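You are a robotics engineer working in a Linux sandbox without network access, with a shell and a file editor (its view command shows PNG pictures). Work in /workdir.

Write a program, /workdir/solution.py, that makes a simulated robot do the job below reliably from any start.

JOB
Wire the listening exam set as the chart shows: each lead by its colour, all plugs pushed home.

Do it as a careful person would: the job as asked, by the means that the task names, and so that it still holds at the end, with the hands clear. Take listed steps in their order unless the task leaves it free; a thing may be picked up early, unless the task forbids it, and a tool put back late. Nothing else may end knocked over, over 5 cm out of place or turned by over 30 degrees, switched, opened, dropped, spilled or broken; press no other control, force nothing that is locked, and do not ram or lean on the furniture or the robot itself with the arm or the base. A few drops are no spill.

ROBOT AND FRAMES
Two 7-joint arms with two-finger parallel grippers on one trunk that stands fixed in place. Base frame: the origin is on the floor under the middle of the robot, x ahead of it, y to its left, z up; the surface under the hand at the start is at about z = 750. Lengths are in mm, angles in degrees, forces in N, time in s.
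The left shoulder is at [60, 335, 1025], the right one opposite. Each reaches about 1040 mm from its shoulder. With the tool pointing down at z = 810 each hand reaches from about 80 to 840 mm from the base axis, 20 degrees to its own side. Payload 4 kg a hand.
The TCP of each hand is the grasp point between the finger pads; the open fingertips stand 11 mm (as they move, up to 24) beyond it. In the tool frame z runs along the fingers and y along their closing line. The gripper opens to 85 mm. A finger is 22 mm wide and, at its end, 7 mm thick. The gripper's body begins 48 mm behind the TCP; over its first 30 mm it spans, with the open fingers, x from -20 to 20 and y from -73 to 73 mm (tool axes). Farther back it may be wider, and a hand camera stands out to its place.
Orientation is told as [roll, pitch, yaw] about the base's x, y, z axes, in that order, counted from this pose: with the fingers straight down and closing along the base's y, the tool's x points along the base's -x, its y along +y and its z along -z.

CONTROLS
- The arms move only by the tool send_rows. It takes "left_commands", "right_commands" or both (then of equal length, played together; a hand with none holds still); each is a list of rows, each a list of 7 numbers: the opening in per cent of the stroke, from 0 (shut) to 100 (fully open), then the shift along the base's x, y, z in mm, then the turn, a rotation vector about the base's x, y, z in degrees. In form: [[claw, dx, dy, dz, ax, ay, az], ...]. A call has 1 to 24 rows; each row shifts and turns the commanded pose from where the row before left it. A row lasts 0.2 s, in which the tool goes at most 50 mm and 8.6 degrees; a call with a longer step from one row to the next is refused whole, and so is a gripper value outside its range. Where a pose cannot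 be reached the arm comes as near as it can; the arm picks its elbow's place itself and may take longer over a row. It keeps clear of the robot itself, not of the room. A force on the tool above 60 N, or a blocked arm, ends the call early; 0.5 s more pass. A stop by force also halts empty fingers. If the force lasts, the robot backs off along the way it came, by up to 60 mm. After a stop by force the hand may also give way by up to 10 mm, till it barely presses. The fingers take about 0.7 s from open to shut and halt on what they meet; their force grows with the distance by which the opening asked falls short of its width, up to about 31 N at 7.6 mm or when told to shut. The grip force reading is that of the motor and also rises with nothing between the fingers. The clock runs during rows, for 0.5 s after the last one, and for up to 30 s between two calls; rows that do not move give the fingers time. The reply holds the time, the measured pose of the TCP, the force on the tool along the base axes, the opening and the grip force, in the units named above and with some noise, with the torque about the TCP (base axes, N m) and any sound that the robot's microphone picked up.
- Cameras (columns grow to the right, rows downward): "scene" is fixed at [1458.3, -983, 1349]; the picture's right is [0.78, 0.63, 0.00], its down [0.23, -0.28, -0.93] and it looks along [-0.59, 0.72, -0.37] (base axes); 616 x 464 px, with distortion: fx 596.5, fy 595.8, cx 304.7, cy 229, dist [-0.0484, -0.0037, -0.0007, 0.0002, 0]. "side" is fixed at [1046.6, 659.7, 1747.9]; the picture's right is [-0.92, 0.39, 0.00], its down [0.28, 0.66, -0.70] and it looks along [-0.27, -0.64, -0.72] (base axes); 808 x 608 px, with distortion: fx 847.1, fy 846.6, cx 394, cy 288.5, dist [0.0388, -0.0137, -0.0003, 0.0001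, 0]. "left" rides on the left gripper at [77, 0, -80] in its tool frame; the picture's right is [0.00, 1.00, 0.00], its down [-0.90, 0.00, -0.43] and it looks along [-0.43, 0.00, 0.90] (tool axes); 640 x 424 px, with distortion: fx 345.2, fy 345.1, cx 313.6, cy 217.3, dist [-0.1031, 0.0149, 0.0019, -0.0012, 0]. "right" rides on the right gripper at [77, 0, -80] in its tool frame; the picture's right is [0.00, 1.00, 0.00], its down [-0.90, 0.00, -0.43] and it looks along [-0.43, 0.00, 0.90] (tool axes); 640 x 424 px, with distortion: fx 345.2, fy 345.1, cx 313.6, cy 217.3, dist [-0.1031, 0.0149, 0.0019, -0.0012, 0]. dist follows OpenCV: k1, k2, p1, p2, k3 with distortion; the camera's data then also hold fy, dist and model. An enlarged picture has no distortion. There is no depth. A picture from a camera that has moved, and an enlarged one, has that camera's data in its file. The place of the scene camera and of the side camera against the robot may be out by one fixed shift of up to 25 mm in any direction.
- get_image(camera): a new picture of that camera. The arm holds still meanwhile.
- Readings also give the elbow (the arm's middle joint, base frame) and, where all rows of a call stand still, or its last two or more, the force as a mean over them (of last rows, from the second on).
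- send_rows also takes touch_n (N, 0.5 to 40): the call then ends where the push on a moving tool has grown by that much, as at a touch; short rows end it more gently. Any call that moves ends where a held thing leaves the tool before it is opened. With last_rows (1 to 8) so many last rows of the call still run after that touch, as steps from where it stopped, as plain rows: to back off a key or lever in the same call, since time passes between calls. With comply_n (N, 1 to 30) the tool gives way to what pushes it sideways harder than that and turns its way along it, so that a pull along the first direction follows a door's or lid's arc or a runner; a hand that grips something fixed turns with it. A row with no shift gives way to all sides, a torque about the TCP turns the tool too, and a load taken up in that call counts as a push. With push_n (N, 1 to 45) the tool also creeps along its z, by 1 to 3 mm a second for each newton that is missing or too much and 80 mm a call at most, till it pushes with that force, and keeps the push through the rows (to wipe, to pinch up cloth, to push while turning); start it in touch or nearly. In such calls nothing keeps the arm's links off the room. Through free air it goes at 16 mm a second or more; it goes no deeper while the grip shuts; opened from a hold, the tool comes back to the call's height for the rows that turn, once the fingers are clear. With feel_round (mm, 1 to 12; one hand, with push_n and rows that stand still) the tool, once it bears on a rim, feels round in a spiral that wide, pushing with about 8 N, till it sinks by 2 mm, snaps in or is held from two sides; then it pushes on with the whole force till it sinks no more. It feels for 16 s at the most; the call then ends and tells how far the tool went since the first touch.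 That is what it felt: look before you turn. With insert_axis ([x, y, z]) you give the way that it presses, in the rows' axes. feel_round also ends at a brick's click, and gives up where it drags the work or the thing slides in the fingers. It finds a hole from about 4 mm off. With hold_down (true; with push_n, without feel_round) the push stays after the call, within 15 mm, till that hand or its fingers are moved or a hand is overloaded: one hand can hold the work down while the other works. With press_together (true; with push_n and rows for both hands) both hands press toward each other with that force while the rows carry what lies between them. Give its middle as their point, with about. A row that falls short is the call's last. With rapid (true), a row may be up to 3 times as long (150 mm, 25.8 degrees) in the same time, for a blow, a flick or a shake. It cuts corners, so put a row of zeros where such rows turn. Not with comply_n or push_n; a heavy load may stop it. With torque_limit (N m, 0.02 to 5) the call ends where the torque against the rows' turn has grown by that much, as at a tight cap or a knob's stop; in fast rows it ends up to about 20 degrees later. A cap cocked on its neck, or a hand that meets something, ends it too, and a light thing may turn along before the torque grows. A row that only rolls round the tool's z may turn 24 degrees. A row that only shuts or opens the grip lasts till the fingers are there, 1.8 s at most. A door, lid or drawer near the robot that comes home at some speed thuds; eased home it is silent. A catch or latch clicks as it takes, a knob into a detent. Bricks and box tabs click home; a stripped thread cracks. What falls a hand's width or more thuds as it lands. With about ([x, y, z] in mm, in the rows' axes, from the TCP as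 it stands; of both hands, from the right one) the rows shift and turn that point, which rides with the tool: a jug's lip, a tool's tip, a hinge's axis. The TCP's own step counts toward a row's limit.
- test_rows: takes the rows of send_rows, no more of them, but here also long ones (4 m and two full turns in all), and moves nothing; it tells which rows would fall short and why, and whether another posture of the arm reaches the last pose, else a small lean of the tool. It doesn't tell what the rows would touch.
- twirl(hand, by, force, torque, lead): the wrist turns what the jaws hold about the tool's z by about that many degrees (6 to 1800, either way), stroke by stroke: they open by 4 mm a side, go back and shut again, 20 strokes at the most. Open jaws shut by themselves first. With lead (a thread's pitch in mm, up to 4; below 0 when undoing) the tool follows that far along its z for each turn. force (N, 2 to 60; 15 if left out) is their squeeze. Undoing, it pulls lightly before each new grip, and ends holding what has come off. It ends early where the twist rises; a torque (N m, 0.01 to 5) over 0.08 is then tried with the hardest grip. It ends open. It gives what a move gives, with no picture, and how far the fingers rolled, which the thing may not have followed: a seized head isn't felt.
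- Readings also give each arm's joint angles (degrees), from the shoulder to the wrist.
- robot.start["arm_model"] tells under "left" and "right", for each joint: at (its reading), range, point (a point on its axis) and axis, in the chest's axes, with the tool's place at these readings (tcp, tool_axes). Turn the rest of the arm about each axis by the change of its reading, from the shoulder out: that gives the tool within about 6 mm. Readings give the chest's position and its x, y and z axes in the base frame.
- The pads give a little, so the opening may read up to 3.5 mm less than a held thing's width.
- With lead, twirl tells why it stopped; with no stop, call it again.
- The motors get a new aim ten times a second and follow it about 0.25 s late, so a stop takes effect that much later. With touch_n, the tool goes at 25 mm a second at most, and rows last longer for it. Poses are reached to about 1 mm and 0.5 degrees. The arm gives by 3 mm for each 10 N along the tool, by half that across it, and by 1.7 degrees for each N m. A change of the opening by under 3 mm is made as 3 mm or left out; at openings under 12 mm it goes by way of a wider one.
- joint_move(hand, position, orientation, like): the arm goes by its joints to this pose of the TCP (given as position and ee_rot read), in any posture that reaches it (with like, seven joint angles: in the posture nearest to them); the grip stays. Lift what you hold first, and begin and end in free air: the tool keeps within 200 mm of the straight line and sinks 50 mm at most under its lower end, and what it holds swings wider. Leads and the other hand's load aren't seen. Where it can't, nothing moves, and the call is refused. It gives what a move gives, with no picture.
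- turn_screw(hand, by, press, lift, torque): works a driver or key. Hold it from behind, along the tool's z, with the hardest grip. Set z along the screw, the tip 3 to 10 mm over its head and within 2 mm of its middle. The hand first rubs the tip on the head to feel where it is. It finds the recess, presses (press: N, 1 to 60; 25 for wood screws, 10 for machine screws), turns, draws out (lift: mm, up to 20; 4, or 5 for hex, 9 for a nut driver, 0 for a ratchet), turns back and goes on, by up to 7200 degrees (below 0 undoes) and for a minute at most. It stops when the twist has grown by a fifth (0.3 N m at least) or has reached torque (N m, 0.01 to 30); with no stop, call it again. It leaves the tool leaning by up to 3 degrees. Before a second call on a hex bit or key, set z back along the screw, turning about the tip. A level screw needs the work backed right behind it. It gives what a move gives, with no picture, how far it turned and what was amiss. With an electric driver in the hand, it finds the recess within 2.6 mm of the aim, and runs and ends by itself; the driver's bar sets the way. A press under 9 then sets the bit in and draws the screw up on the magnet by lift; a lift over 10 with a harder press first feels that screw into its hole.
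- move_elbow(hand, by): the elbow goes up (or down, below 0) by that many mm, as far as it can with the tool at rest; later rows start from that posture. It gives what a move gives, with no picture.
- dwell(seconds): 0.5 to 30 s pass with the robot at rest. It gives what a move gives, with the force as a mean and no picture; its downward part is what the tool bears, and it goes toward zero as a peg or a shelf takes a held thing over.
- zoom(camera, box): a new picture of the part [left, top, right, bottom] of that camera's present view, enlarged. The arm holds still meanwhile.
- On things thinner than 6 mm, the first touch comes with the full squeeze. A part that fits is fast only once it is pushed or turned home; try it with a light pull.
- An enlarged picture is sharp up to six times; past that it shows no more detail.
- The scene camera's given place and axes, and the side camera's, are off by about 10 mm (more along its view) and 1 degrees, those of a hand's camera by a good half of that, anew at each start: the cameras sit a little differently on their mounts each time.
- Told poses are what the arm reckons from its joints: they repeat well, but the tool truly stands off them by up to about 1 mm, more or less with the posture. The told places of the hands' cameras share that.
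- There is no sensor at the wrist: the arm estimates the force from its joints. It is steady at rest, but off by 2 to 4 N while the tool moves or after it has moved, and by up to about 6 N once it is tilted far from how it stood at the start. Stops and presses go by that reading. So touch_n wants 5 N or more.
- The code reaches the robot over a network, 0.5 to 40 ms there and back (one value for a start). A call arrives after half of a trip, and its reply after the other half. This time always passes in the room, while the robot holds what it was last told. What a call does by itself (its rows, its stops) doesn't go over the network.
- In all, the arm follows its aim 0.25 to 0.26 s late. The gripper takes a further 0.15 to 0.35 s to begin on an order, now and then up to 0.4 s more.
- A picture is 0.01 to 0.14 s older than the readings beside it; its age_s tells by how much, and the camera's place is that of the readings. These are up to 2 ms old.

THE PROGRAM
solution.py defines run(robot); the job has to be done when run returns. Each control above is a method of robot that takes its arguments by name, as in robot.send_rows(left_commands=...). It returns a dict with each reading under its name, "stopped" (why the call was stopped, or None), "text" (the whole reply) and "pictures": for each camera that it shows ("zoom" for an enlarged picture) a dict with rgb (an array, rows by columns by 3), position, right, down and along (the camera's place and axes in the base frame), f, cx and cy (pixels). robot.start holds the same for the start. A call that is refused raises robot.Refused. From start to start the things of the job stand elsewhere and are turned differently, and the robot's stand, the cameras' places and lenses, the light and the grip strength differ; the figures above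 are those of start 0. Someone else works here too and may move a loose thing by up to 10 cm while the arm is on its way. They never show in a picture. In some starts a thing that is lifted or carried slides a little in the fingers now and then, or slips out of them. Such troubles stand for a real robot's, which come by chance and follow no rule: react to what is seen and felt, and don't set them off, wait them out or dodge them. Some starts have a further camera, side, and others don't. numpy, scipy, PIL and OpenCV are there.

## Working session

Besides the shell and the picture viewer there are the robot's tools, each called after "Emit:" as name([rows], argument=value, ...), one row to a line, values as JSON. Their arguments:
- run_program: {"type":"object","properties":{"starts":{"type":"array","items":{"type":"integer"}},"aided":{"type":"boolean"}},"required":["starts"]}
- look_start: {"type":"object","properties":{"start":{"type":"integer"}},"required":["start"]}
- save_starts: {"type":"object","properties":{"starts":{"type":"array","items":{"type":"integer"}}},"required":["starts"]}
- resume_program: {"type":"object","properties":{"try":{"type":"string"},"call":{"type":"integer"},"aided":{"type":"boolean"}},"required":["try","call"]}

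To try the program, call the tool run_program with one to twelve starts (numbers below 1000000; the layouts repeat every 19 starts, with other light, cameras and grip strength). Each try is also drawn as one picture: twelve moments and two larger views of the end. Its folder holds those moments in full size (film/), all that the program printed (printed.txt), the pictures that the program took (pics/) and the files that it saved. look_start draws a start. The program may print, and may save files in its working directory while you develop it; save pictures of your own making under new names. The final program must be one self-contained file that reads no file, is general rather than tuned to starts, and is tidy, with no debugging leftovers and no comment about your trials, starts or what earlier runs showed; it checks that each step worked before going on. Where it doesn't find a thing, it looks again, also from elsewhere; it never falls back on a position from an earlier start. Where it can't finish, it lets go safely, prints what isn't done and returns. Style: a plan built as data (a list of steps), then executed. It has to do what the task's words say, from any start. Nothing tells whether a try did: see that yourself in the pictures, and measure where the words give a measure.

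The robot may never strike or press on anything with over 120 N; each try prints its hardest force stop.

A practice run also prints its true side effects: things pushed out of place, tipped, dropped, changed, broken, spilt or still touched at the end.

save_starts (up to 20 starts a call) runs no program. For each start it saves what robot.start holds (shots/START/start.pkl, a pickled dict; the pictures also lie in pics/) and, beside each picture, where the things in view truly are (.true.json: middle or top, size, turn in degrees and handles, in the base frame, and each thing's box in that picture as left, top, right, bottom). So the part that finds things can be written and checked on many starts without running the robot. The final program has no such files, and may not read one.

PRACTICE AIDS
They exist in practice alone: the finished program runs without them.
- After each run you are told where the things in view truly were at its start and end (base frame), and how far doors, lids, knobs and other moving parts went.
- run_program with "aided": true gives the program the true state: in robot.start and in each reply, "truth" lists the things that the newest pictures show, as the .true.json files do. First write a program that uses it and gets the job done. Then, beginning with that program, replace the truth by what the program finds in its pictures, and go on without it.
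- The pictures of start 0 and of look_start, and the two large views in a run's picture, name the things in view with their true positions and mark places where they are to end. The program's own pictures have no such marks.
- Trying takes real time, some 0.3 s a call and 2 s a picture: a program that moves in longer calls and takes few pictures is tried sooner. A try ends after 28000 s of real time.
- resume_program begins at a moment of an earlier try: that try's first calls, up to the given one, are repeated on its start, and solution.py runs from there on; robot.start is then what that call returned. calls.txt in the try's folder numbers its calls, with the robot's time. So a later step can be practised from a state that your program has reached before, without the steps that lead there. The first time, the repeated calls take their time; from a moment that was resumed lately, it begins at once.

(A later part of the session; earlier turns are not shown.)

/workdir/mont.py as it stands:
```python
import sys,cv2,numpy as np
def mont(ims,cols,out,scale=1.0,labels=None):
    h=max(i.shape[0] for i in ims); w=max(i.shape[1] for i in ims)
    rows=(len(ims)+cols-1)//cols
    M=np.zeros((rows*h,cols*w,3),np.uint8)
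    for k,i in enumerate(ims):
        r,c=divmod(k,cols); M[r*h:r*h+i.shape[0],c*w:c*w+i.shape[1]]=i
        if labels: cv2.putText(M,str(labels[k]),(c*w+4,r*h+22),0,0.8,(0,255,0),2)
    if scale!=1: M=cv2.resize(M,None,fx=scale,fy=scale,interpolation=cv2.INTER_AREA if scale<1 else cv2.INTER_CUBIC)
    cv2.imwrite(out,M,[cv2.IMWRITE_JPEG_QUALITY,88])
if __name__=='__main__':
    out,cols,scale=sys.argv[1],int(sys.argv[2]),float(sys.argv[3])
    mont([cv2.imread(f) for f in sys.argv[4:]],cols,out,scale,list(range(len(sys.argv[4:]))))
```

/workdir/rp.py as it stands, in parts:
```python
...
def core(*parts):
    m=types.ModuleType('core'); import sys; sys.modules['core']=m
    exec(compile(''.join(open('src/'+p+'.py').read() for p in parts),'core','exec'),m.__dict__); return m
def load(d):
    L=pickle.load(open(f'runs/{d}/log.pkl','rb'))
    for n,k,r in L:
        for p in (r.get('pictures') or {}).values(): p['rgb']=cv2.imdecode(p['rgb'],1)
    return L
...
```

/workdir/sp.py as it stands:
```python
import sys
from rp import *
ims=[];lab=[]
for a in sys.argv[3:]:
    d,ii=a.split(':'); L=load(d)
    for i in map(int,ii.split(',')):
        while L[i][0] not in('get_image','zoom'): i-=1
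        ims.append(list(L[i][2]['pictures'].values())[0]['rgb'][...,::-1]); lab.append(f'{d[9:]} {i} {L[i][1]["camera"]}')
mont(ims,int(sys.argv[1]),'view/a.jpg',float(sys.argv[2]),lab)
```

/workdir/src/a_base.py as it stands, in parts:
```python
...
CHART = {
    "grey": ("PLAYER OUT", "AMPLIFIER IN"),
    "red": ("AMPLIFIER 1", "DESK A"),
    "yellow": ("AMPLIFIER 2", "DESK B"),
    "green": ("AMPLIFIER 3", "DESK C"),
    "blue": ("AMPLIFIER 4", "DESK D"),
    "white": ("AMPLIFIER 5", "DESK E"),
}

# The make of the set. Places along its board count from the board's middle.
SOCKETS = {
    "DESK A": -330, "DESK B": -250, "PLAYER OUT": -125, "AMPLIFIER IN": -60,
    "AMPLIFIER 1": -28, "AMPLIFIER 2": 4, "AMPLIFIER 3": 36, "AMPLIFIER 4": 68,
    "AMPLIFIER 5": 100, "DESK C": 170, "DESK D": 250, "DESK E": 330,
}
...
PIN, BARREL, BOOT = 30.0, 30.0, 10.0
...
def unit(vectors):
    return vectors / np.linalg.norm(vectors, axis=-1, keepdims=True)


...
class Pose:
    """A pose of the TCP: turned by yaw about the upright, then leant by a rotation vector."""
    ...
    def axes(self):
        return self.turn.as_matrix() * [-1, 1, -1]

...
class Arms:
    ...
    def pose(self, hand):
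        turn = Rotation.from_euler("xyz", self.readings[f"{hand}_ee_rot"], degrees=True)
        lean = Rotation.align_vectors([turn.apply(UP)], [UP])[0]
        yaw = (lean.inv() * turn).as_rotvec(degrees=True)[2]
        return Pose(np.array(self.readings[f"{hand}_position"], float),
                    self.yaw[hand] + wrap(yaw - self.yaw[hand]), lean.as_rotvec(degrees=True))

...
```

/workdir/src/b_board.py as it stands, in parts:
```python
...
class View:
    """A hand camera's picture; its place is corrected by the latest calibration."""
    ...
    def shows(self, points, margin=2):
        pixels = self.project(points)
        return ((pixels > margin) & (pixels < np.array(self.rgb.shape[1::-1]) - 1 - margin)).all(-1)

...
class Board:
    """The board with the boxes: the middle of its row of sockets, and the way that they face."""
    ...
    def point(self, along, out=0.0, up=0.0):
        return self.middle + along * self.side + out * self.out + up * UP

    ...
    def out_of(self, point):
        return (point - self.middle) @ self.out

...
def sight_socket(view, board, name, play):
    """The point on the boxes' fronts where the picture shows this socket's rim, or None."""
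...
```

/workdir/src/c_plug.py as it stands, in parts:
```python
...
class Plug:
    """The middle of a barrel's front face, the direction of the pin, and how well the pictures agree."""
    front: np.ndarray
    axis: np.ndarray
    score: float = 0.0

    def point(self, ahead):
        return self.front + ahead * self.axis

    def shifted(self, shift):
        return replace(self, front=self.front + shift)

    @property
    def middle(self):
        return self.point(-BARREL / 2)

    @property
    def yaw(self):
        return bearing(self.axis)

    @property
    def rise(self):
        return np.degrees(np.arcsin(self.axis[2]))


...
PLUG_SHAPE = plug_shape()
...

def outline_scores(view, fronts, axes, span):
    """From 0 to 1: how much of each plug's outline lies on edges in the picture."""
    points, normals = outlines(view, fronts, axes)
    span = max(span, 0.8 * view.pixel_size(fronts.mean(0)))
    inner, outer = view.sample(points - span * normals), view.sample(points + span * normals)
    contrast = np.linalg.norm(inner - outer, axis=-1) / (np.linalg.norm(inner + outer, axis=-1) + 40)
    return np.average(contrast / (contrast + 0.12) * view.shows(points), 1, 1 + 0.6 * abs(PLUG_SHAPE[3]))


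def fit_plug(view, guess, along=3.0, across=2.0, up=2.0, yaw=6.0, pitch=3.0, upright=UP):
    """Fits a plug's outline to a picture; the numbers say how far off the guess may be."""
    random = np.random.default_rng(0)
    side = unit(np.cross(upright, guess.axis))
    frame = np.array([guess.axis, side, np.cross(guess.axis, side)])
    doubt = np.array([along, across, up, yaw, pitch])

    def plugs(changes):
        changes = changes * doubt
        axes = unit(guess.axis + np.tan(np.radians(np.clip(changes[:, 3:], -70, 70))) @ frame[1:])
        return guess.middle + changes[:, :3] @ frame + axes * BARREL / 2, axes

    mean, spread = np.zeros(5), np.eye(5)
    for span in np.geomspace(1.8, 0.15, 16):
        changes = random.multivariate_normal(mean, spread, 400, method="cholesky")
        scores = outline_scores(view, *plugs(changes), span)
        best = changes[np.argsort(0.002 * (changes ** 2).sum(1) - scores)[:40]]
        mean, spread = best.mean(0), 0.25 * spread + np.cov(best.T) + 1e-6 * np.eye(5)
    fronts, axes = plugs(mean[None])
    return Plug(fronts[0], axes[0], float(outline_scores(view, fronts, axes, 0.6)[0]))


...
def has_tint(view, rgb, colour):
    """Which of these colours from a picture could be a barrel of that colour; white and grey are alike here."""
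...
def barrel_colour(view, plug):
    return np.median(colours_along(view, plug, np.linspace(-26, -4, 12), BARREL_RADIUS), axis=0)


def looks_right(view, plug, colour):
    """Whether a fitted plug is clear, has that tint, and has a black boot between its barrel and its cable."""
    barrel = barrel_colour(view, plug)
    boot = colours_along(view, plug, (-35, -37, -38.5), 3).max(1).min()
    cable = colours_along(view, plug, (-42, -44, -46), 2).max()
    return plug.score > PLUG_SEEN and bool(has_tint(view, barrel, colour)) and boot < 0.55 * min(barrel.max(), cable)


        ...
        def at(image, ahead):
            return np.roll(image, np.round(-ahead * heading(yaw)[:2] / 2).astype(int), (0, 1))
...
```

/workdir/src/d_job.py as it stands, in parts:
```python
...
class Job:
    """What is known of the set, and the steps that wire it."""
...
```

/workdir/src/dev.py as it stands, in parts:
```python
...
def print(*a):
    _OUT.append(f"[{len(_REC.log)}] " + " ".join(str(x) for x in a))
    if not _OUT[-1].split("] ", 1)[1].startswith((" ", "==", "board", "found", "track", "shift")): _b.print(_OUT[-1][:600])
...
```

```bash
cd /workdir; python - <<'E'
import pickle
L=pickle.load(open('runs/015_start39/log.pkl','rb'))
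for i in (335,338,353,724,727):
    print(i,L[i][0],[t for t in L[i][2].get('truth',[]) if 'plug' in t['name']])
E
python sp.py 3 0.8 015_start39:335,724,597 015_start44:80,353,220
```

```text
335 zoom [{'name': 'grey plug', 'centre': [744.0, -320.0, 761.0], 'size': [14.0, 14.0, 70.0], 'yaw': -161.0, 'tilt': 90, 'foot_top_z': [754.0, 768.0]}, {'name': 'grey plug', 'centre': [749.0, 100.0, 761.0], 'size': [14.0, 14.0, 70.0], 'yaw': -86.0, 'tilt': 90, 'foot_top_z': [754.0, 768.0]}, {'name': 'red plug', 'centre': [582.0, -430.0, 791.0], 'size': [14.0, 14.0, 70.0], 'yaw': 104.0, 'tilt': 90, 'foot_top_z': [784.0, 798.0]}, {'name': 'red plug', 'centre': [583.0, -128.0, 791.0], 'size': [14.0, 14.0, 70.0], 'yaw': 87.0, 'tilt': 90, 'foot_top_z': [783.0, 799.0]}, {'name': 'yellow plug', 'centre': [812.0, -331.0, 762.0], 'size': [14.0, 14.0, 70.0], 'yaw': -109.0, 'tilt': 91, 'foot_top_z': [754.0, 769.0]}, {'name': 'yellow plug', 'centre': [817.0, 89.0, 761.0], 'size': [14.0, 14.0, 70.0], 'yaw': -3.0, 'tilt': 90, 'foot_top_z': [754.0, 768.0]}, {'name': 'green plug', 'centre': [639.0, -64.0, 827.0], 'size': [14.0, 14.0, 70.0], 'yaw': -85.0, 'tilt': 89, 'foot_top_z': [818.0, 835.0]}, {'name': 'green plug', 'centre': [638.0, 134.0, 825.0], 'size': [14.0, 14.0, 70.0], 'yaw': -89.0, 'tilt': 90, 'foot_top_z': [818.0, 833.0]}, {'name': 'blue plug', 'centre': [778.0, -301.0, 761.0], 'size': [14.0, 14.0, 70.0], 'yaw': -179.0, 'tilt': 90, 'foot_top_z': [754.0, 768.0]}, {'name': 'blue plug', 'centre': [783.0, 120.0, 761.0], 'size': [14.0, 14.0, 70.0], 'yaw': -3.0, 'tilt': 90, 'foot_top_z': [754.0, 768.0]}]
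338 zoom [{'name': 'grey plug', 'centre': [744.0, -320.0, 761.0], 'size': [14.0, 14.0, 70.0], 'yaw': -161.0, 'tilt': 90, 'foot_top_z': [754.0, 768.0]}, {'name': 'grey plug', 'centre': [749.0, 100.0, 761.0], 'size': [14.0, 14.0, 70.0], 'yaw': -86.0, 'tilt': 90, 'foot_top_z': [754.0, 768.0]}, {'name': 'red plug', 'centre': [582.0, -430.0, 791.0], 'size': [14.0, 14.0, 70.0], 'yaw': 104.0, 'tilt': 90, 'foot_top_z': [784.0, 798.0]}, {'name': 'red plug', 'centre': [583.0, -128.0, 791.0], 'size': [14.0, 14.0, 70.0], 'yaw': 87.0, 'tilt': 90, 'foot_top_z': [783.0, 799.0]}, {'name': 'yellow plug', 'centre': [812.0, -331.0, 762.0], 'size': [14.0, 14.0, 70.0], 'yaw': -109.0, 'tilt': 91, 'foot_top_z': [754.0, 769.0]}, {'name': 'yellow plug', 'centre': [817.0, 89.0, 761.0], 'size': [14.0, 14.0, 70.0], 'yaw': -3.0, 'tilt': 90, 'foot_top_z': [754.0, 768.0]}, {'name': 'green plug', 'centre': [627.0, -64.0, 796.0], 'size': [14.0, 14.0, 70.0], 'yaw': -56.0, 'tilt': 84, 'foot_top_z': [785.0, 808.0]}, {'name': 'green plug', 'centre': [638.0, 134.0, 825.0], 'size': [14.0, 14.0, 70.0], 'yaw': -89.0, 'tilt': 90, 'foot_top_z': [818.0, 833.0]}, {'name': 'blue plug', 'centre': [778.0, -301.0, 761.0], 'size': [14.0, 14.0, 70.0], 'yaw': -179.0, 'tilt': 90, 'foot_top_z': [754.0, 768.0]}, {'name': 'blue plug', 'centre': [783.0, 120.0, 761.0], 'size': [14.0, 14.0, 70.0], 'yaw': -3.0, 'tilt': 90, 'foot_top_z': [754.0, 768.0]}]
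353 zoom [{'name': 'grey plug', 'centre': [744.0, -320.0, 761.0], 'size': [14.0, 14.0, 70.0], 'yaw': -162.0, 'tilt': 90, 'foot_top_z': [754.0, 768.0]}, {'name': 'grey plug', 'centre': [749.0, 100.0, 761.0], 'size': [14.0, 14.0, 70.0], 'yaw': -76.0, 'tilt': 90, 'foot_top_z': [754.0, 768.0]}, {'name': 'red plug', 'centre': [582.0, -430.0, 791.0], 'size': [14.0, 14.0, 70.0], 'yaw': 105.0, 'tilt': 90, 'foot_top_z': [783.0, 798.0]}, {'name': 'red plug', 'centre': [583.0, -128.0, 791.0], 'size': [14.0, 14.0, 70.0], 'yaw': 87.0, 'tilt': 90, 'foot_top_z': [783.0, 799.0]}, {'name': 'yellow plug', 'centre': [812.0, -331.0, 762.0], 'size': [14.0, 14.0, 70.0], 'yaw': -109.0, 'tilt': 91, 'foot_top_z': [754.0, 769.0]}, {'name': 'yellow plug', 'centre': [817.0, 89.0, 761.0], 'size': [14.0, 14.0, 70.0], 'yaw': -3.0, 'tilt': 90, 'foot_top_z': [754.0, 768.0]}, {'name': 'green plug', 'centre': [605.0, -64.0, 785.0], 'size': [14.0, 14.0, 70.0], 'yaw': 125.0, 'tilt': 100, 'foot_top_z': [771.0, 800.0]}, {'name': 'green plug', 'centre': [638.0, 134.0, 825.0], 'size': [14.0, 14.0, 70.0], 'yaw': -88.0, 'tilt': 90, 'foot_top_z': [818.0, 833.0]}, {'name': 'blue plug', 'centre': [778.0, -301.0, 761.0], 'size': [14.0, 14.0, 70.0], 'yaw': -179.0, 'tilt': 90, 'foot_top_z': [754.0, 768.0]}, {'name': 'blue plug', 'centre': [783.0, 120.0, 761.0], 'size': [14.0, 14.0, 70.0], 'yaw': -3.0, 'tilt': 90, 'foot_top_z': [754.0, 768.0]}]
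724 zoom [{'name': 'grey plug', 'centre': [582.0, -225.0, 791.0], 'size': [14.0, 14.0, 70.0], 'yaw': 106.0, 'tilt': 90, 'foot_top_z': [784.0, 798.0]}, {'name': 'grey plug', 'centre': [582.0, -160.0, 791.0], 'size': [14.0, 14.0, 70.0], 'yaw': 87.0, 'tilt': 90, 'foot_top_z': [783.0, 799.0]}, {'name': 'red plug', 'centre': [582.0, -430.0, 791.0], 'size': [14.0, 14.0, 70.0], 'yaw': 100.0, 'tilt': 90, 'foot_top_z': [784.0, 798.0]}, {'name': 'red plug', 'centre': [583.0, -128.0, 791.0], 'size': [14.0, 14.0, 70.0], 'yaw': 87.0, 'tilt': 90, 'foot_top_z': [783.0, 799.0]}, {'name': 'yellow plug', 'centre': [812.0, -331.0, 762.0], 'size': [14.0, 14.0, 70.0], 'yaw': -118.0, 'tilt': 91, 'foot_top_z': [754.0, 769.0]}, {'name': 'yellow plug', 'centre': [817.0, 89.0, 761.0], 'size': [14.0, 14.0, 70.0], 'yaw': -6.0, 'tilt': 90, 'foot_top_z': [754.0, 768.0]}, {'name': 'green plug', 'centre': [613.0, -71.0, 767.0], 'size': [14.0, 14.0, 70.0], 'yaw': 104.0, 'tilt': 93, 'foot_top_z': [757.0, 777.0]}, {'name': 'green plug', 'centre': [583.0, 70.0, 791.0], 'size': [14.0, 14.0, 70.0], 'yaw': -82.0, 'tilt': 90, 'foot_top_z': [783.0, 798.0]}, {'name': 'blue plug', 'centre': [638.0, -32.0, 824.0], 'size': [14.0, 14.0, 70.0], 'yaw': 144.0, 'tilt': 91, 'foot_top_z': [817.0, 832.0]}, {'name': 'blue plug', 'centre': [638.0, 167.0, 825.0], 'size': [14.0, 14.0, 70.0], 'yaw': 97.0, 'tilt': 90, 'foot_top_z': [818.0, 833.0]}]
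727 zoom [{'name': 'grey plug', 'centre': [582.0, -225.0, 791.0], 'size': [14.0, 14.0, 70.0], 'yaw': 106.0, 'tilt': 90, 'foot_top_z': [784.0, 798.0]}, {'name': 'grey plug', 'centre': [582.0, -160.0, 791.0], 'size': [14.0, 14.0, 70.0], 'yaw': 87.0, 'tilt': 90, 'foot_top_z': [783.0, 799.0]}, {'name': 'red plug', 'centre': [582.0, -430.0, 791.0], 'size': [14.0, 14.0, 70.0], 'yaw': 100.0, 'tilt': 90, 'foot_top_z': [784.0, 798.0]}, {'name': 'red plug', 'centre': [583.0, -128.0, 791.0], 'size': [14.0, 14.0, 70.0], 'yaw': 87.0, 'tilt': 90, 'foot_top_z': [783.0, 799.0]}, {'name': 'yellow plug', 'centre': [812.0, -331.0, 762.0], 'size': [14.0, 14.0, 70.0], 'yaw': -118.0, 'tilt': 91, 'foot_top_z': [754.0, 769.0]}, {'name': 'yellow plug', 'centre': [817.0, 89.0, 761.0], 'size': [14.0, 14.0, 70.0], 'yaw': -6.0, 'tilt': 90, 'foot_top_z': [754.0, 768.0]}, {'name': 'green plug', 'centre': [613.0, -71.0, 767.0], 'size': [14.0, 14.0, 70.0], 'yaw': 104.0, 'tilt': 93, 'foot_top_z': [757.0, 777.0]}, {'name': 'green plug', 'centre': [583.0, 70.0, 791.0], 'size': [14.0, 14.0, 70.0], 'yaw': -82.0, 'tilt': 90, 'foot_top_z': [783.0, 798.0]}, {'name': 'blue plug', 'centre': [626.0, -31.0, 793.0], 'size': [14.0, 14.0, 70.0], 'yaw': 6.0, 'tilt': 86, 'foot_top_z': [783.0, 803.0]}, {'name': 'blue plug', 'centre': [638.0, 167.0, 825.0], 'size': [14.0, 14.0, 70.0], 'yaw': 97.0, 'tilt': 90, 'foot_top_z': [818.0, 833.0]}]
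```

View /workdir/view/a.jpg

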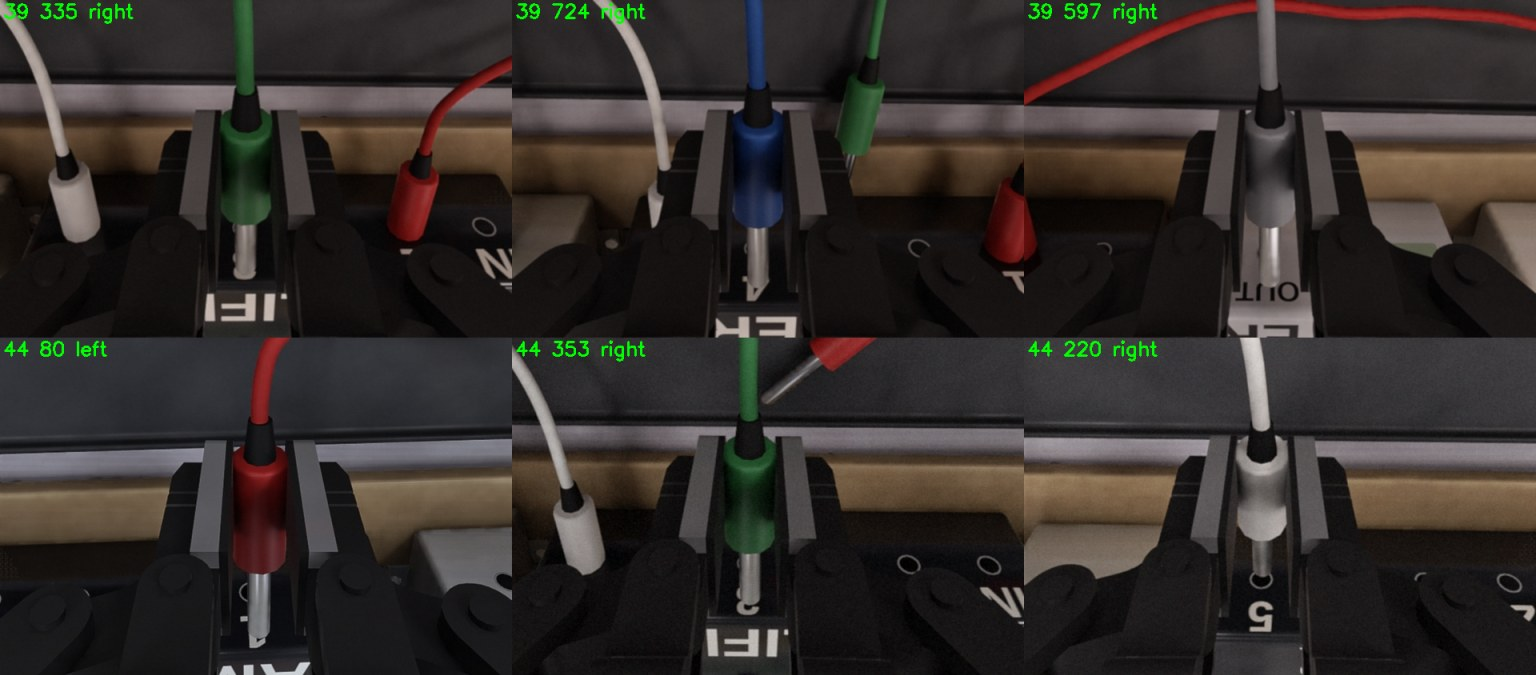

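```bash
cd /workdir; rm -rf src_v2; cp -r src src_v2; cat > replay.py <<'E'
from rp import *
import sys,copy
def replay(run,m,hook=None,upto=None):
    L=load(run)
    class R:
        class Refused(Exception): pass
        def __init__(s): s.i=0; s.start=L[0][2]
        def __getattr__(s,name):
            def call(**k):
                s.i+=1
                if s.i>=len(L) or (upto and s.i>upto): raise KeyboardInterrupt
                n,kk,r=L[s.i]
                assert n==name,(s.i,n,name)
                if 'refused' in r: raise s.Refused(r['refused'])
                return r
            return call
    r=R(); r.L=L; m.dbg=lambda *a:None; m.print=lambda *a:None
    if hook: hook(r)
    try: m.run(r)
    except KeyboardInterrupt: pass
    return r
E
cat > e14.py <<'E'
from replay import *
out=[]
for run in sys.argv[1:]:
    m=core('../src_v2/a_base','../src_v2/b_board','../src_v2/c_plug','../src_v2/d_job')
    def hook(r):
        old=m.Job.see_held
        def see(s,hand,view,doubtful=False):
            p=s.arms.pose(hand); h=s.held[hand]
            old(s,hand,view,doubtful); g=s.held[hand]
            T=[t for t in r.L[r.i][2]['truth'] if 'plug' in t['name']]
            t=min(T,key=lambda t:np.linalg.norm(np.array(t['centre'])-p.at))
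            pic=dict(view.picture); pic['rgb']=cv2.imencode('.png',np.asarray(pic['rgb']))[1]
            out.append(dict(run=run,i=r.i,hand=hand,name=s.bound_for[hand],doubtful=doubtful,pose=(p.at,p.yaw,p.lean),prior=(h.front,h.axis),post=(g.front,g.axis),pic=pic,err=copy.deepcopy(s.arms.camera_error),truth=t))
        m.Job.see_held=see
    try: replay(run,m,hook)
    except AssertionError as e: print(run,'diverged',e)
pickle.dump(out,open('held_'+sys.argv[1][-2:]+'.pkl','wb')); print(len(out))
E
(time python e14.py 015_start39 015_start42) 2>&1 | tail -5 & python e14.py 015_start43 015_start44; wait
```

```text
48
48

real	1m17.164s
user	1m11.367s
sys	0m4.385s
```

```bash
cd /workdir; cat > e15.py <<'E'
from rp import *
m=core('a_base','b_board','c_plug')
D=pickle.load(open('held_39.pkl','rb'))+pickle.load(open('held_43.pkl','rb'))
for d in D:
    p=m.Pose(*d['pose']); d['P']=p
    t=d['truth']; c=(np.array(t['centre'])-p.at)@p.axes
    def wr(ax): return np.degrees(np.arcsin((p.axes@ax)[2]))
    def cen(f,a): return f-5*a
    d['c']=c; d['tr']=t['tilt']-90
    if __name__=='__main__' and not d['doubtful']: print(d['run'][-2:],d['i'],d['hand'][0],d['name'][:3]+d['name'][-2:],'true',c.round(1),d['tr'],'prior err',(cen(*d['prior'])-c).round(1),round(wr(d['prior'][1])-d['tr'],1),'post err',(cen(*d['post'])-c).round(1),round(wr(d['post'][1])-d['tr'],1))
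E
python e15.py
```

```text
39 56 r DES A true [-15.9  -0.8  19.5] 0 prior err [-0.3  0.8  0. ] 0.1 post err [-2.1  1.4  2.6] 1.6
39 81 l AMP 1 true [-17.6   0.5  19.3] 1 prior err [ 1.3 -0.5  0.1] -0.4 post err [ 0.2 -0.   0.4] 0.2
39 206 r AMP 5 true [58.   6.2 82.8] 0 prior err [-75.1  -6.2 -63.6] 0.7 post err [-76.1  -5.7 -62.4] 3.1
39 231 l DES E true [ 94.1 130.1  84. ] 0 prior err [-110.2 -130.1  -64.4] -0.4 post err [-111.4 -129.3  -63.3] 0.6
39 335 r AMP 3 true [-14.9  -0.6  18.5] -1 prior err [-0.9  0.6  2.2] 1.1 post err [-3.8  1.3  4.4] 4.1
39 359 l DES C true [-16.4   0.4  19.4] 0 prior err [ 0.7 -0.4 -0.2] 0.3 post err [-0.7  0.3  1.1] 1.5
39 597 r PLAUT true [-16.6  -0.6  20.2] 0 prior err [ 0.4  0.6 -1.3] 0.8 post err [ 0.7  1.  -0.8] -0.2
39 621 l AMPIN true [-17.8   0.4  19.5] 0 prior err [ 1.5 -0.4 -0.4] -0.3 post err [0.4 0.1 0.6] 0.0
39 724 r AMP 4 true [-16.3  -0.6  19.6] 1 prior err [ 0.7  0.6 -1.2] -0.2 post err [-2.5  1.2  2. ] 4.0
39 749 l DES D true [-16.9   0.8  18.5] 0 prior err [ 0.5 -0.8  0.9] 0.5 post err [-0.8 -0.3  1.6] 0.9
39 867 r DES B true [-17.2  -0.2  20.2] 1 prior err [ 1.3  0.2 -1.2] -0.6 post err [-1.   0.7  1.7] 1.5
39 893 l AMP 2 true [-17.3  -0.3  20.3] 0 prior err [ 0.1  0.3 -0.2] -0.3 post err [-0.7  0.9  0.8] 0.7
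42 56 r DES A true [-16.3   0.   19.1] 0 prior err [ 0.9 -0.   0.1] -0.2 post err [ 1.2  0.5 -1.3] -0.6
42 80 l AMP 1 true [-16.3   0.2  19.9] 1 prior err [ 0.6 -0.2 -1.1] -0.3 post err [ 0.1  0.3 -0.8] 0.1
42 200 r AMP 5 true [59.2  5.7 82.4] 0 prior err [-75.5  -5.7 -63.2] 1.1 post err [-77.8  -5.8 -61.1] 3.7
42 225 l DES E true [ 90.4 108.7  83.7] 0 prior err [-106.2 -108.7  -64.2] -0.1 post err [-107.7 -108.6  -62.4] 1.0
42 327 r AMP 3 true [-16.1  -0.1  20.4] 0 prior err [0.1 0.1 0.6] -0.1 post err [-2.3 -0.   2.1] 2.3
42 352 l DES C true [-16.2   0.2  18.9] 0 prior err [-0.1 -0.2  0.9] 0.3 post err [-1.7  0.2  1.7] 1.6
42 531 r PLAUT true [-15.8  -0.   18.8] 1 prior err [ 0.   0.  -0.1] -0.1 post err [-0.2  0.4 -0.6] -0.6
42 555 l AMPIN true [-15.8   0.3  19.4] 0 prior err [-0.2 -0.3 -0.7] 0.5 post err [-1.   0.1 -0.2] 0.9
42 668 r AMP 4 true [-16.7   0.9  18.8] 0 prior err [ 0.5 -0.9  0.2] 0.2 post err [-0.5 -0.9  1. ] 0.9
42 693 l DES D true [-15.1   0.3  19.8] 0 prior err [-0.6 -0.3  1. ] 0.9 post err [-1.3 -0.1  1. ] 1.2
42 818 r DES B true [-16.4  -0.1  18.1] 0 prior err [0.7 0.1 0.5] 0.2 post err [ 0.9  0.4 -0.2] 0.0
42 842 l AMP 2 true [-16.2  -0.3  19. ] 2 prior err [ 0.1  0.3 -0.2] -0.4 post err [-0.9  0.8  0.2] 0.6
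43 56 r DES A true [-15.6   0.3  19.4] 0 prior err [ 0.2 -0.3 -0.1] -0.1 post err [-2.1 -0.4  2.5] 1.9
43 80 l AMP 1 true [-16.7   0.6  20.1] 1 prior err [ 0.4 -0.6 -0.6] 0.0 post err [ 0.1 -0.4 -0.3] 0.2
43 196 r AMP 5 true [55.5 29.3 73.9] 0 prior err [-71.5 -29.3 -54.9] 0.4 post err [-72.6 -29.4 -53.1] 1.7
43 220 l DES E true [ 89.6 130.8  81.6] 0 prior err [-105.1 -130.8  -62.7] -0.1 post err [-106.1 -130.8  -61.9] 0.8
43 322 r AMP 3 true [-14.7   0.3  18.4] -1 prior err [-1.8 -0.3  2.3] 1.2 post err [-1.6 -0.3  1.6] 1.2
43 347 l DES C true [-16.8   0.5  19.7] 0 prior err [ 0.4 -0.5 -0.6] 0.3 post err [-0.7 -0.2  0.6] 1.4
43 452 r PLAUT true [-15.5  -0.3  19.3] 0 prior err [-0.   0.3 -0.9] 1.2 post err [-0.4  0.2 -0.3] 0.6
43 476 l AMPIN true [-17.9   0.7  19.1] 0 prior err [ 1.2 -0.7 -0.1] -0.2 post err [ 0.6 -0.5  0.3] 0.0
43 584 r AMP 4 true [-16.2  -0.1  19.6] 0 prior err [ 0.7  0.1 -0.9] 0.1 post err [-1.2 -0.1  1.1] 0.9
43 609 l DES D true [-15.8  -0.1  19.4] 0 prior err [-0.2  0.1 -0.1] 0.1 post err [-1.4  0.2  0.8] 0.7
43 736 r DES B true [-17.1   0.5  21.2] 0 prior err [ 0.9 -0.5 -1.9] -0.6 post err [-0.2 -0.3 -0.5] -0.0
43 760 l AMP 2 true [-16.8   0.3  20. ] 0 prior err [ 0.6 -0.3 -0.2] -0.3 post err [-0.2 -0.   0.5] 0.1
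44 56 r DES A true [-15.9   0.1  19.3] 0 prior err [-0.4 -0.1 -0.8] -0.0 post err [-2.5  0.3  1.6] 1.6
44 80 l AMP 1 true [-16.7   0.2  18.6] 2 prior err [ 0.4 -0.2 -0.2] -0.9 post err [-3.4  0.7  2.2] 4.3
44 220 r AMP 5 true [52.7  3.8 82.8] 0 prior err [-68.4  -3.8 -63.7] 0.0 post err [-70.5  -3.1 -56.5] -13.8
44 245 l DES E true [ 88.9 128.2  81.8] 0 prior err [-104.7 -128.2  -63.4] -0.1 post err [-107.6 -127.5  -62. ] 4.2
44 353 r AMP 3 true [-14.3   0.1  19.3] -1 prior err [-2.2 -0.1  1.4] 1.1 post err [-3.7  0.6  2.7] 3.3
44 378 l DES C true [-16.9  -0.3  18.4] 0 prior err [0.4 0.3 1.1] -0.2 post err [-1.3  1.   2. ] 1.0
44 648 r PLAUT true [-16.4   0.4  20.9] 0 prior err [ 0.3 -0.4 -1.6] 0.4 post err [-0.5  0.4  0.3] 0.2
44 673 l AMPIN true [-16.8  -0.7  19.6] 0 prior err [ 1.4  0.7 -0.9] -0.6 post err [0.  1.6 0.1] 0.2
44 775 r AMP 4 true [-16.3  -0.2  18.7] 0 prior err [0.6 0.2 0.4] -0.0 post err [-1.6  0.6  2.5] 2.1
44 800 l DES D true [-17.2  -0.1  19.3] 0 prior err [0.5 0.1 0.1] 0.5 post err [ 0.4  0.9 -0.3] 0.7
44 911 r DES B true [-16.8   0.   20.8] 2 prior err [ 0.6 -0.  -1.9] -1.2 post err [-1.7  0.5  1.7] 1.4
44 935 l AMP 2 true [-17.    0.2  19.4] 0 prior err [ 1.1 -0.2  0.1] -0.3 post err [-0.5  0.6  0.9] 0.7
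```

```bash
cd /workdir; cat > e16.py <<'E'
from e15 import *
import sys
rows=[]
last={}
for d in D:
    p=d['P']; pic=dict(d['pic']); pic['rgb']=cv2.imdecode(pic['rgb'],1); v=m.View(d['hand'],pic,d['err'])
    if not d['doubtful']: last[d['hand']]=d['prior']
    f,a=last[d['hand']]
    g=m.Plug(p.at+p.axes@f,p.axes@a); up=-p.axes[:,2]
    w=m.fit_plug(v,g,4,0.5,2.5,0,7,up); n=m.fit_plug(v,g,0.5,0.5,0.5,0,0.7,up)
    def perp(x,k):
        q=g.point(k); s=m.unit(q-v.eye); e=np.cross(s,p.axes[:,1]); return (x.point(k)-q)@e
    ok=np.linalg.norm(d['c']-[-16,0,19])<8
    rows.append((d['run'][-2:],d['i'],d['hand'][0],d['name'][:3]+d['name'][-2:],d['doubtful'],ok,[perp(w,k) for k in(-30,0,30)],w.score-n.score,w.rise-g.rise,(w.point(30)-g.point(30))@p.axes[:,[0,2]],w.score))
for dd in (False,True):
    for r in rows:
        if r[4]==dd: print(*r[:4],np.round(r[6],1),round(r[7],3),round(r[8],1),r[9].round(1),round(r[10],2))
    print()
E
python e16.py
```

```text
39 56 r DES A [-0.4 -0.5 -0.2] 0.008 1.5 [-1.8  1.6] 0.69
39 81 l AMP 1 [0.5 0.5 0.6] -0.003 0.6 [-1.  -0.1] 0.74
39 206 r AMP 5 [-0.5 -0.1  0.7] -0.014 2.3 [-1.  -0.2] 0.67
39 231 l DES E [0.1 0.1 0.3] -0.003 1.0 [-1.2  0.5] 0.59
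39 335 r AMP 3 [0.2 0.6 1.5] 0.001 3.0 [-2.9  0.4] 0.74
39 359 l DES C [0.2 0.2 0.4] -0.008 1.1 [-1.4  0.5] 0.65
39 597 r PLAUT [-0.3 -0.6 -1. ] 0.003 -0.9 [0.3 1.1] 0.6
39 621 l AMPIN [0.2 0.1 0.1] 0.005 0.4 [-1.1  0.7] 0.71
39 724 r AMP 4 [-0.4  0.1  1.3] 0.021 4.2 [-3.   0.6] 0.72
39 749 l DES D [0.5 0.4 0.4] -0.008 0.4 [-1.3  0.4] 0.66
39 867 r DES B [-0.4 -0.4  0.1] 0.009 2.1 [-2.3  1.6] 0.68
39 893 l AMP 2 [-0.3 -0.2  0.1] 0.006 1.0 [-0.7  0.4] 0.76
42 56 r DES A [0.7 0.7 0.7] -0.006 -0.4 [ 0.3 -1.1] 0.66
42 80 l AMP 1 [0.1 0.2 0.3] -0.002 0.4 [-0.5  0.1] 0.74
42 200 r AMP 5 [0.1 0.3 0.9] 0.001 2.6 [-2.2  0.5] 0.69
42 225 l DES E [-0.  -0.1  0. ] 0.013 1.0 [-1.5  1.1] 0.61
42 327 r AMP 3 [0.5 1.  1.7] 0.005 2.5 [-2.6 -0.1] 0.71
42 352 l DES C [0.5 0.6 0.9] 0.004 1.3 [-1.6  0.1] 0.68
42 531 r PLAUT [0.6 0.5 0.3] 0.006 -0.5 [-0.3 -0.2] 0.62
42 555 l AMPIN [0.3 0.2 0.3] -0.006 0.4 [-0.8  0.2] 0.7
42 668 r AMP 4 [0.2 0.3 0.4] -0.004 0.8 [-1.   0.3] 0.71
42 693 l DES D [0.4 0.4 0.5] 0.004 0.3 [-0.7 -0.1] 0.66
42 818 r DES B [0.2 0.3 0.3] 0.002 -0.1 [ 0.3 -0.6] 0.64
42 842 l AMP 2 [0.4 0.5 0.8] 0.001 1.0 [-1.  -0.2] 0.75
43 56 r DES A [0.  0.  0.3] 0.014 2.0 [-2.2  1.4] 0.68
43 80 l AMP 1 [0. 0. 0.] -0.009 0.2 [-0.3  0.2] 0.72
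43 196 r AMP 5 [-0.4 -0.4 -0.1] 0.006 1.3 [-1.1  1. ] 0.78
43 220 l DES E [0.2 0.2 0.4] 0.002 0.8 [-1.   0.2] 0.57
43 322 r AMP 3 [0.2 0.3 0.4] -0.001 -0.1 [ 0.2 -0.7] 0.74
43 347 l DES C [-0.1 -0.   0.2] 0.008 1.1 [-1.1  0.6] 0.66
43 452 r PLAUT [ 0.1 -0.2 -0.6] 0.001 -0.6 [-0.3  1. ] 0.6
43 476 l AMPIN [0.2 0.2 0.2] -0.004 0.2 [-0.6  0.3] 0.69
43 584 r AMP 4 [ 0.3  0.  -0. ] 0.006 0.8 [-1.9  1.5] 0.73
43 609 l DES D [0.2 0.2 0.3] 0.011 0.6 [-1.1  0.5] 0.66
43 736 r DES B [ 0.1 -0.1 -0.1] -0.003 0.6 [-1.1  1. ] 0.64
43 760 l AMP 2 [0.1 0.1 0.1] -0.001 0.4 [-0.8  0.5] 0.75
44 56 r DES A [-0.1 -0.2  0.1] 0.01 1.7 [-2.   1.4] 0.69
44 80 l AMP 1 [0.4 1.2 2.7] 0.013 5.1 [-3.6 -0.8] 0.73
44 220 r AMP 5 [  1.6  -4.6 -11.7] 0.178 -13.8 [-1.1 15.6] 0.73
44 245 l DES E [0.5 1.3 2.6] -0.035 4.3 [-2.8 -1.2] 0.55
44 353 r AMP 3 [-0.1  0.4  1.1] 0.033 2.2 [-1.6 -0.1] 0.74
44 378 l DES C [0.6 0.6 0.9] 0.0 1.2 [-1.7  0.2] 0.68
44 648 r PLAUT [-0.3 -0.7 -1.1] 0.008 -0.2 [-0.9  2. ] 0.63
44 673 l AMPIN [0.3 0.3 0.4] 0.012 0.8 [-1.4  0.5] 0.7
44 775 r AMP 4 [0.1 0.2 0.7] -0.003 2.2 [-2.2  0.7] 0.7
44 800 l DES D [0.2 0.4 0.5] 0.009 0.3 [-0.1 -0.6] 0.65
44 911 r DES B [-0.9 -0.8 -0.3] 0.023 2.6 [-2.2  2.1] 0.66
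44 935 l AMP 2 [0.6 0.6 0.8] -0.003 1.0 [-1.6  0.2] 0.74

39 59 r DES A [-0.6 -0.2  0.8] 0.025 3.7 [-2.6  1. ] 0.64
39 84 l AMP 1 [0.5 0.5 0.6] 0.001 0.9 [-1.3  0.2] 0.67
39 209 r AMP 5 [-0.4 -0.5 -0.5] 0.004 0.3 [-0.5  1.1] 0.67
39 234 l DES E [-0.   0.5  1.6] 0.005 3.9 [-3.   0.2] 0.61
39 338 r AMP 3 [0.3 1.7 3.5] -0.013 4.3 [-1.7 -3.1] 0.59
39 362 l DES C [0.1 0.6 1.9] 0.029 4.6 [-3.5  0.2] 0.62
39 600 r PLAUT [-0.   0.   0.7] 0.012 3.6 [-4.1  2.1] 0.6
39 624 l AMPIN [0.3 0.2 0.2] -0.004 0.6 [-1.4  0.7] 0.67
39 727 r AMP 4 [-0.3 -0.6 -0.7] 0.007 0.4 [-1.2  1.7] 0.64
39 752 l DES D [0.7 1.4 3.3] -0.002 6.9 [-5.4 -0.1] 0.61
39 870 r DES B [-0.2  0.4  1.8] 0.021 5.4 [-4.4  1. ] 0.59
39 896 l AMP 2 [-0.2 -0.1  0.1] -0.005 0.6 [-0.3  0.1] 0.65
42 59 r DES A [1.1 1.8 3.6] -0.012 7.1 [-6.4  0.4] 0.6
42 83 l AMP 1 [0.2 0.7 2.1] 0.02 4.7 [-3.9  0.3] 0.7
42 203 r AMP 5 [0.3 0.2 0.3] 0.012 0.5 [-1.1  0.5] 0.68
42 228 l DES E [-0.  -0.2 -0.2] 0.005 0.7 [-1.5  1.4] 0.61
42 330 r AMP 3 [0.4 1.7 3. ] 0.077 1.6 [ 2.5 -5.9] 0.65
42 355 l DES C [0.6 0.7 0.9] -0.0 0.9 [-1.4 -0. ] 0.59
42 534 r PLAUT [0.6 1.3 2. ] -0.026 0.9 [ 0.7 -3.1] 0.55
42 558 l AMPIN [0.2 0.1 0. ] -0.003 -0.1 [-0.4  0.3] 0.63
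42 671 r AMP 4 [ 0.2 -0.1 -0.6] 0.026 -1.7 [ 1.1 -0.1] 0.63
42 696 l DES D [0.4 1.  2.4] 0.015 4.8 [-3.4 -0.5] 0.63
42 821 r DES B [0.3 0.3 0.2] -0.014 -0.1 [-0.3 -0.1] 0.6
42 845 l AMP 2 [0.7 1.3 3. ] 0.032 5.8 [-4.4 -0.5] 0.69
43 59 r DES A [0.1 1.  3.2] 0.008 8.2 [-5.  -0.1] 0.61
43 83 l AMP 1 [0.1 0.1 0.1] 0.004 0.3 [-0.4  0.2] 0.66
43 199 r AMP 5 [-0.4 -0.5 -0.2] -0.003 1.2 [-1.1  1.2] 0.7
43 223 l DES E [0.5 1.  2.5] 0.016 5.3 [-4.3  0.2] 0.61
43 325 r AMP 3 [0.4 1.  2. ] 0.004 3.1 [-2.4 -0.6] 0.66
43 350 l DES C [0.1 0.6 2. ] 0.033 5.8 [-4.7  1. ] 0.6
43 455 r PLAUT [0.3 0.5 1.4] 0.017 4.4 [-4.   1.4] 0.58
43 479 l AMPIN [0.2 0.6 1.7] 0.004 3.8 [-3.2  0.3] 0.64
43 587 r AMP 4 [ 0.  -0.2 -0.1] 0.003 1.0 [-1.7  1.6] 0.65
43 612 l DES D [0.5 0.9 2.2] 0.023 5.0 [-4.3  0.5] 0.64
43 739 r DES B [0.1 0.5 1.8] 0.02 5.3 [-4.2  1.1] 0.57
43 763 l AMP 2 [-0.1 -0.2 -0.1] 0.006 0.4 [-0.8  0.8] 0.64
44 59 r DES A [-0.2  0.1  0.9] 0.008 3.0 [-2.5  0.8] 0.62
44 83 l AMP 1 [0.4 0.5 0.7] 0.002 1.1 [-1.3  0.1] 0.66
44 223 r AMP 5 [  1.5  -4.6 -11.7] 0.167 -14.1 [ 0.7 14.3] 0.72
44 248 l DES E [0.4 0.3 0.3] 0.002 0.3 [-1.1  0.5] 0.62
44 356 r AMP 3 [0.1 1.4 2.8] -0.013 2.1 [ 1.7 -4.9] 0.61
44 381 l DES C [0.7 1.1 2.5] 0.015 5.0 [-4.7  0.4] 0.61
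44 651 r PLAUT [-0.4 -0.4  0. ] 0.023 2.0 [-2.   1.5] 0.61
44 676 l AMPIN [0.3 0.2 0.4] 0.004 1.0 [-1.7  0.8] 0.62
44 778 r AMP 4 [ 0.1 -0.1 -0.1] -0.008 0.4 [-1.  1.] 0.64
44 803 l DES D [0.5 0.7 1.4] -0.003 2.8 [-3.1  0.6] 0.63
44 914 r DES B [-0.9 -1.1 -1.2] 0.034 0.3 [-0.4  1.7] 0.58
44 938 l AMP 2 [0.4 0.7 1.4] -0.005 2.7 [-2.6  0.2] 0.67
```

```bash
cd /workdir; python - <<'E'
import re
def sub(path, old, new):
    s=open(path).read(); assert s.count(old)==1,(path,old,s.count(old)); open(path,'w').write(s.replace(old,new))
A,C,D='src/a_base.py','src/c_plug.py','src/d_job.py'
sub(A,'''    "white": ("AMPLIFIER 5", "DESK E"),
}
''','''    "white": ("AMPLIFIER 5", "DESK E"),
}
COLOUR_AT = {name: colour for colour, names in CHART.items() for name in names}
''')
sub(C,'''    """The middle of a barrel's front face, the direction of the pin, and how well the pictures agree."""
    front: np.ndarray
    axis: np.ndarray
    score: float = 0.0
''','''    """The middle of a barrel's front face, the pin's direction and bare length, and how well a picture agrees."""
    front: np.ndarray
    axis: np.ndarray
    bare: float = PIN
    score: float = 0.0
''')
sub(C,'def outline_scores(view, fronts, axes, span):','def outline_scores(view, fronts, axes, span, bare=PIN):')
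sub(C,'''    return np.average(contrast / (contrast + 0.12) * view.shows(points), 1, 1 + 0.6 * abs(PLUG_SHAPE[3]))''',
'''    weights = (1 + 0.6 * abs(PLUG_SHAPE[3])) * (PLUG_SHAPE[0] <= bare)
    return np.average(contrast / (contrast + 0.12) * view.shows(points), 1, weights)''')
sub(C,'scores = outline_scores(view, *plugs(changes), span)','scores = outline_scores(view, *plugs(changes), span, guess.bare)')
sub(C,'return Plug(fronts[0], axes[0], float(outline_scores(view, fronts, axes, 0.6)[0]))','return Plug(fronts[0], axes[0], guess.bare, float(outline_scores(view, fronts, axes, 0.6, guess.bare)[0]))')
E
cat > e17.py <<'E'
from replay import *
out=[]
for run in sys.argv[1:]:
    m=core('../src_v2/a_base','../src_v2/b_board','../src_v2/c_plug','../src_v2/d_job')
    def hook(r):
        old=m.Job.see_plugged
        def see(s,hand,name,gap):
            b=s.board
            try: return old(s,hand,name,gap)
            finally:
                p=s.arms.pose(hand); rep=r.L[r.i][2]
                pic={**rep['pictures']['zoom'],'position':p.at+p.axes@m.CAMERA_ON_TOOL}; pic['rgb']=cv2.imencode('.png',np.asarray(pic['rgb']))[1]
                out.append(dict(run=run,i=r.i,hand=hand,name=name,gap=gap,board=(b.middle,b.yaw),pic=pic,err=copy.deepcopy(s.arms.camera_error),truth=[t for t in rep['truth'] if 'plug' in t['name']],seated=set(s.seated),z=p.at[2]))
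        m.Job.see_plugged=see
    try: replay(run,m,hook)
    except AssertionError as e: print(run,'diverged',e)
pickle.dump(out,open('plugged_'+sys.argv[1][-2:]+'.pkl','wb')); print(len(out))
E
python e17.py 015_start39 015_start42 & python e17.py 015_start43 015_start44; wait
cat > e18.py <<'E'
from rp import *
m=core('a_base','b_board','c_plug')
D=pickle.load(open('plugged_39.pkl','rb'))+pickle.load(open('plugged_43.pkl','rb'))
errs=[];S=[]
for d in D:
    pic=dict(d['pic']); pic['rgb']=cv2.imdecode(pic['rgb'],1); v=m.View(d['hand'],pic,d['err']); b=m.Board(*d['board']); n=d['name']; col=m.COLOUR_AT[n]
    p=m.fit_plug(v,m.Plug(b.point(m.SOCKETS[n],d['gap']),-b.out,max(d['gap']-5,0)),4,2,1.5,3,3)
    T=[t for t in d['truth'] if t['name']==col+' plug']; t=min(T,key=lambda t:np.linalg.norm(t['centre']-p.front)) if T else None
    e=(p.point(-5)-t['centre']) if t else np.zeros(3); er=p.rise-(t['tilt']-90) if t else 0
    ok=m.looks_right(v,p,col); S.append(p.score)
    if t and np.linalg.norm(e)<8: errs.append([*e,er,d['gap'],d['z']>821])
    if not ok or np.linalg.norm(e)>3.5 or abs(er)>3: print(d['run'][-2:],d['i'],n,d['gap'],ok,round(p.score,2),'tint',m.has_tint(v,m.barrel_colour(v,p),col),'e',e.round(1),round(er,1),'gap',round(b.out_of(p.front),1),'ring',m.sight_socket(v,b,n,6) is not None)
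errs=np.array(errs)
for g in (0,14):
    for hi in (0,1):
        x=errs[(errs[:,4]==g)&(errs[:,5]==hi),:4]
        if len(x): print(g,hi,len(x),x.mean(0),x.std(0))
print(np.percentile(S,[0,5,50]))
E
python e18.py
```

```text
78
77
39 166 DESK A 0 True 0.66 tint True e [-2.5 -1.5 -2.3] 1.1 gap -3.8 ring False
39 353 AMPLIFIER 3 14.0 False 0.46 tint True e [-2.8  3.1  8.6] -7.3 gap 19.5 ring True
39 446 AMPLIFIER 3 0 False 0.53 tint True e [-2.6 -1.5 -0.8] -17.7 gap 19.7 ring False
39 513 AMPLIFIER 3 0 False 0.5 tint False e [-11.3  -7.3   6.8] -30.7 gap 13.1 ring False
39 519 AMPLIFIER 3 14.0 False 0.46 tint False e [-19.    2.1  11.3] -23.1 gap 5.3 ring True
39 546 AMPLIFIER 3 0 False 0.51 tint False e [-32.9  -3.3  25.8] 0.3 gap -2.6 ring True
44 143 AMPLIFIER 1 0 False 0.42 tint False e [-156.6  -46.7   29.2] -5.1 gap 1.8 ring True
44 149 AMPLIFIER 1 14.0 False 0.39 tint False e [-152.9  -41.5   29.9] -1.0 gap 5.5 ring True
44 180 DESK A 0 True 0.68 tint True e [-3.1 -0.5 -2.3] 1.1 gap -4.7 ring False
44 462 AMPLIFIER 3 0 False 0.52 tint True e [ 0.2 -0.9  0.2] -12.1 gap 22.2 ring False
0 0 42 [-0.68 -0.41 -0.69 -0.4 ] [1.18 0.69 0.82 3.36]
14 0 39 [-0.21 -0.38 -0.22  0.05] [0.61 0.62 0.62 0.76]
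14 1 44 [-0.03 -0.45 -0.08 -0.04] [0.74 0.71 0.81 0.86]
[0.39 0.54 0.72]
```

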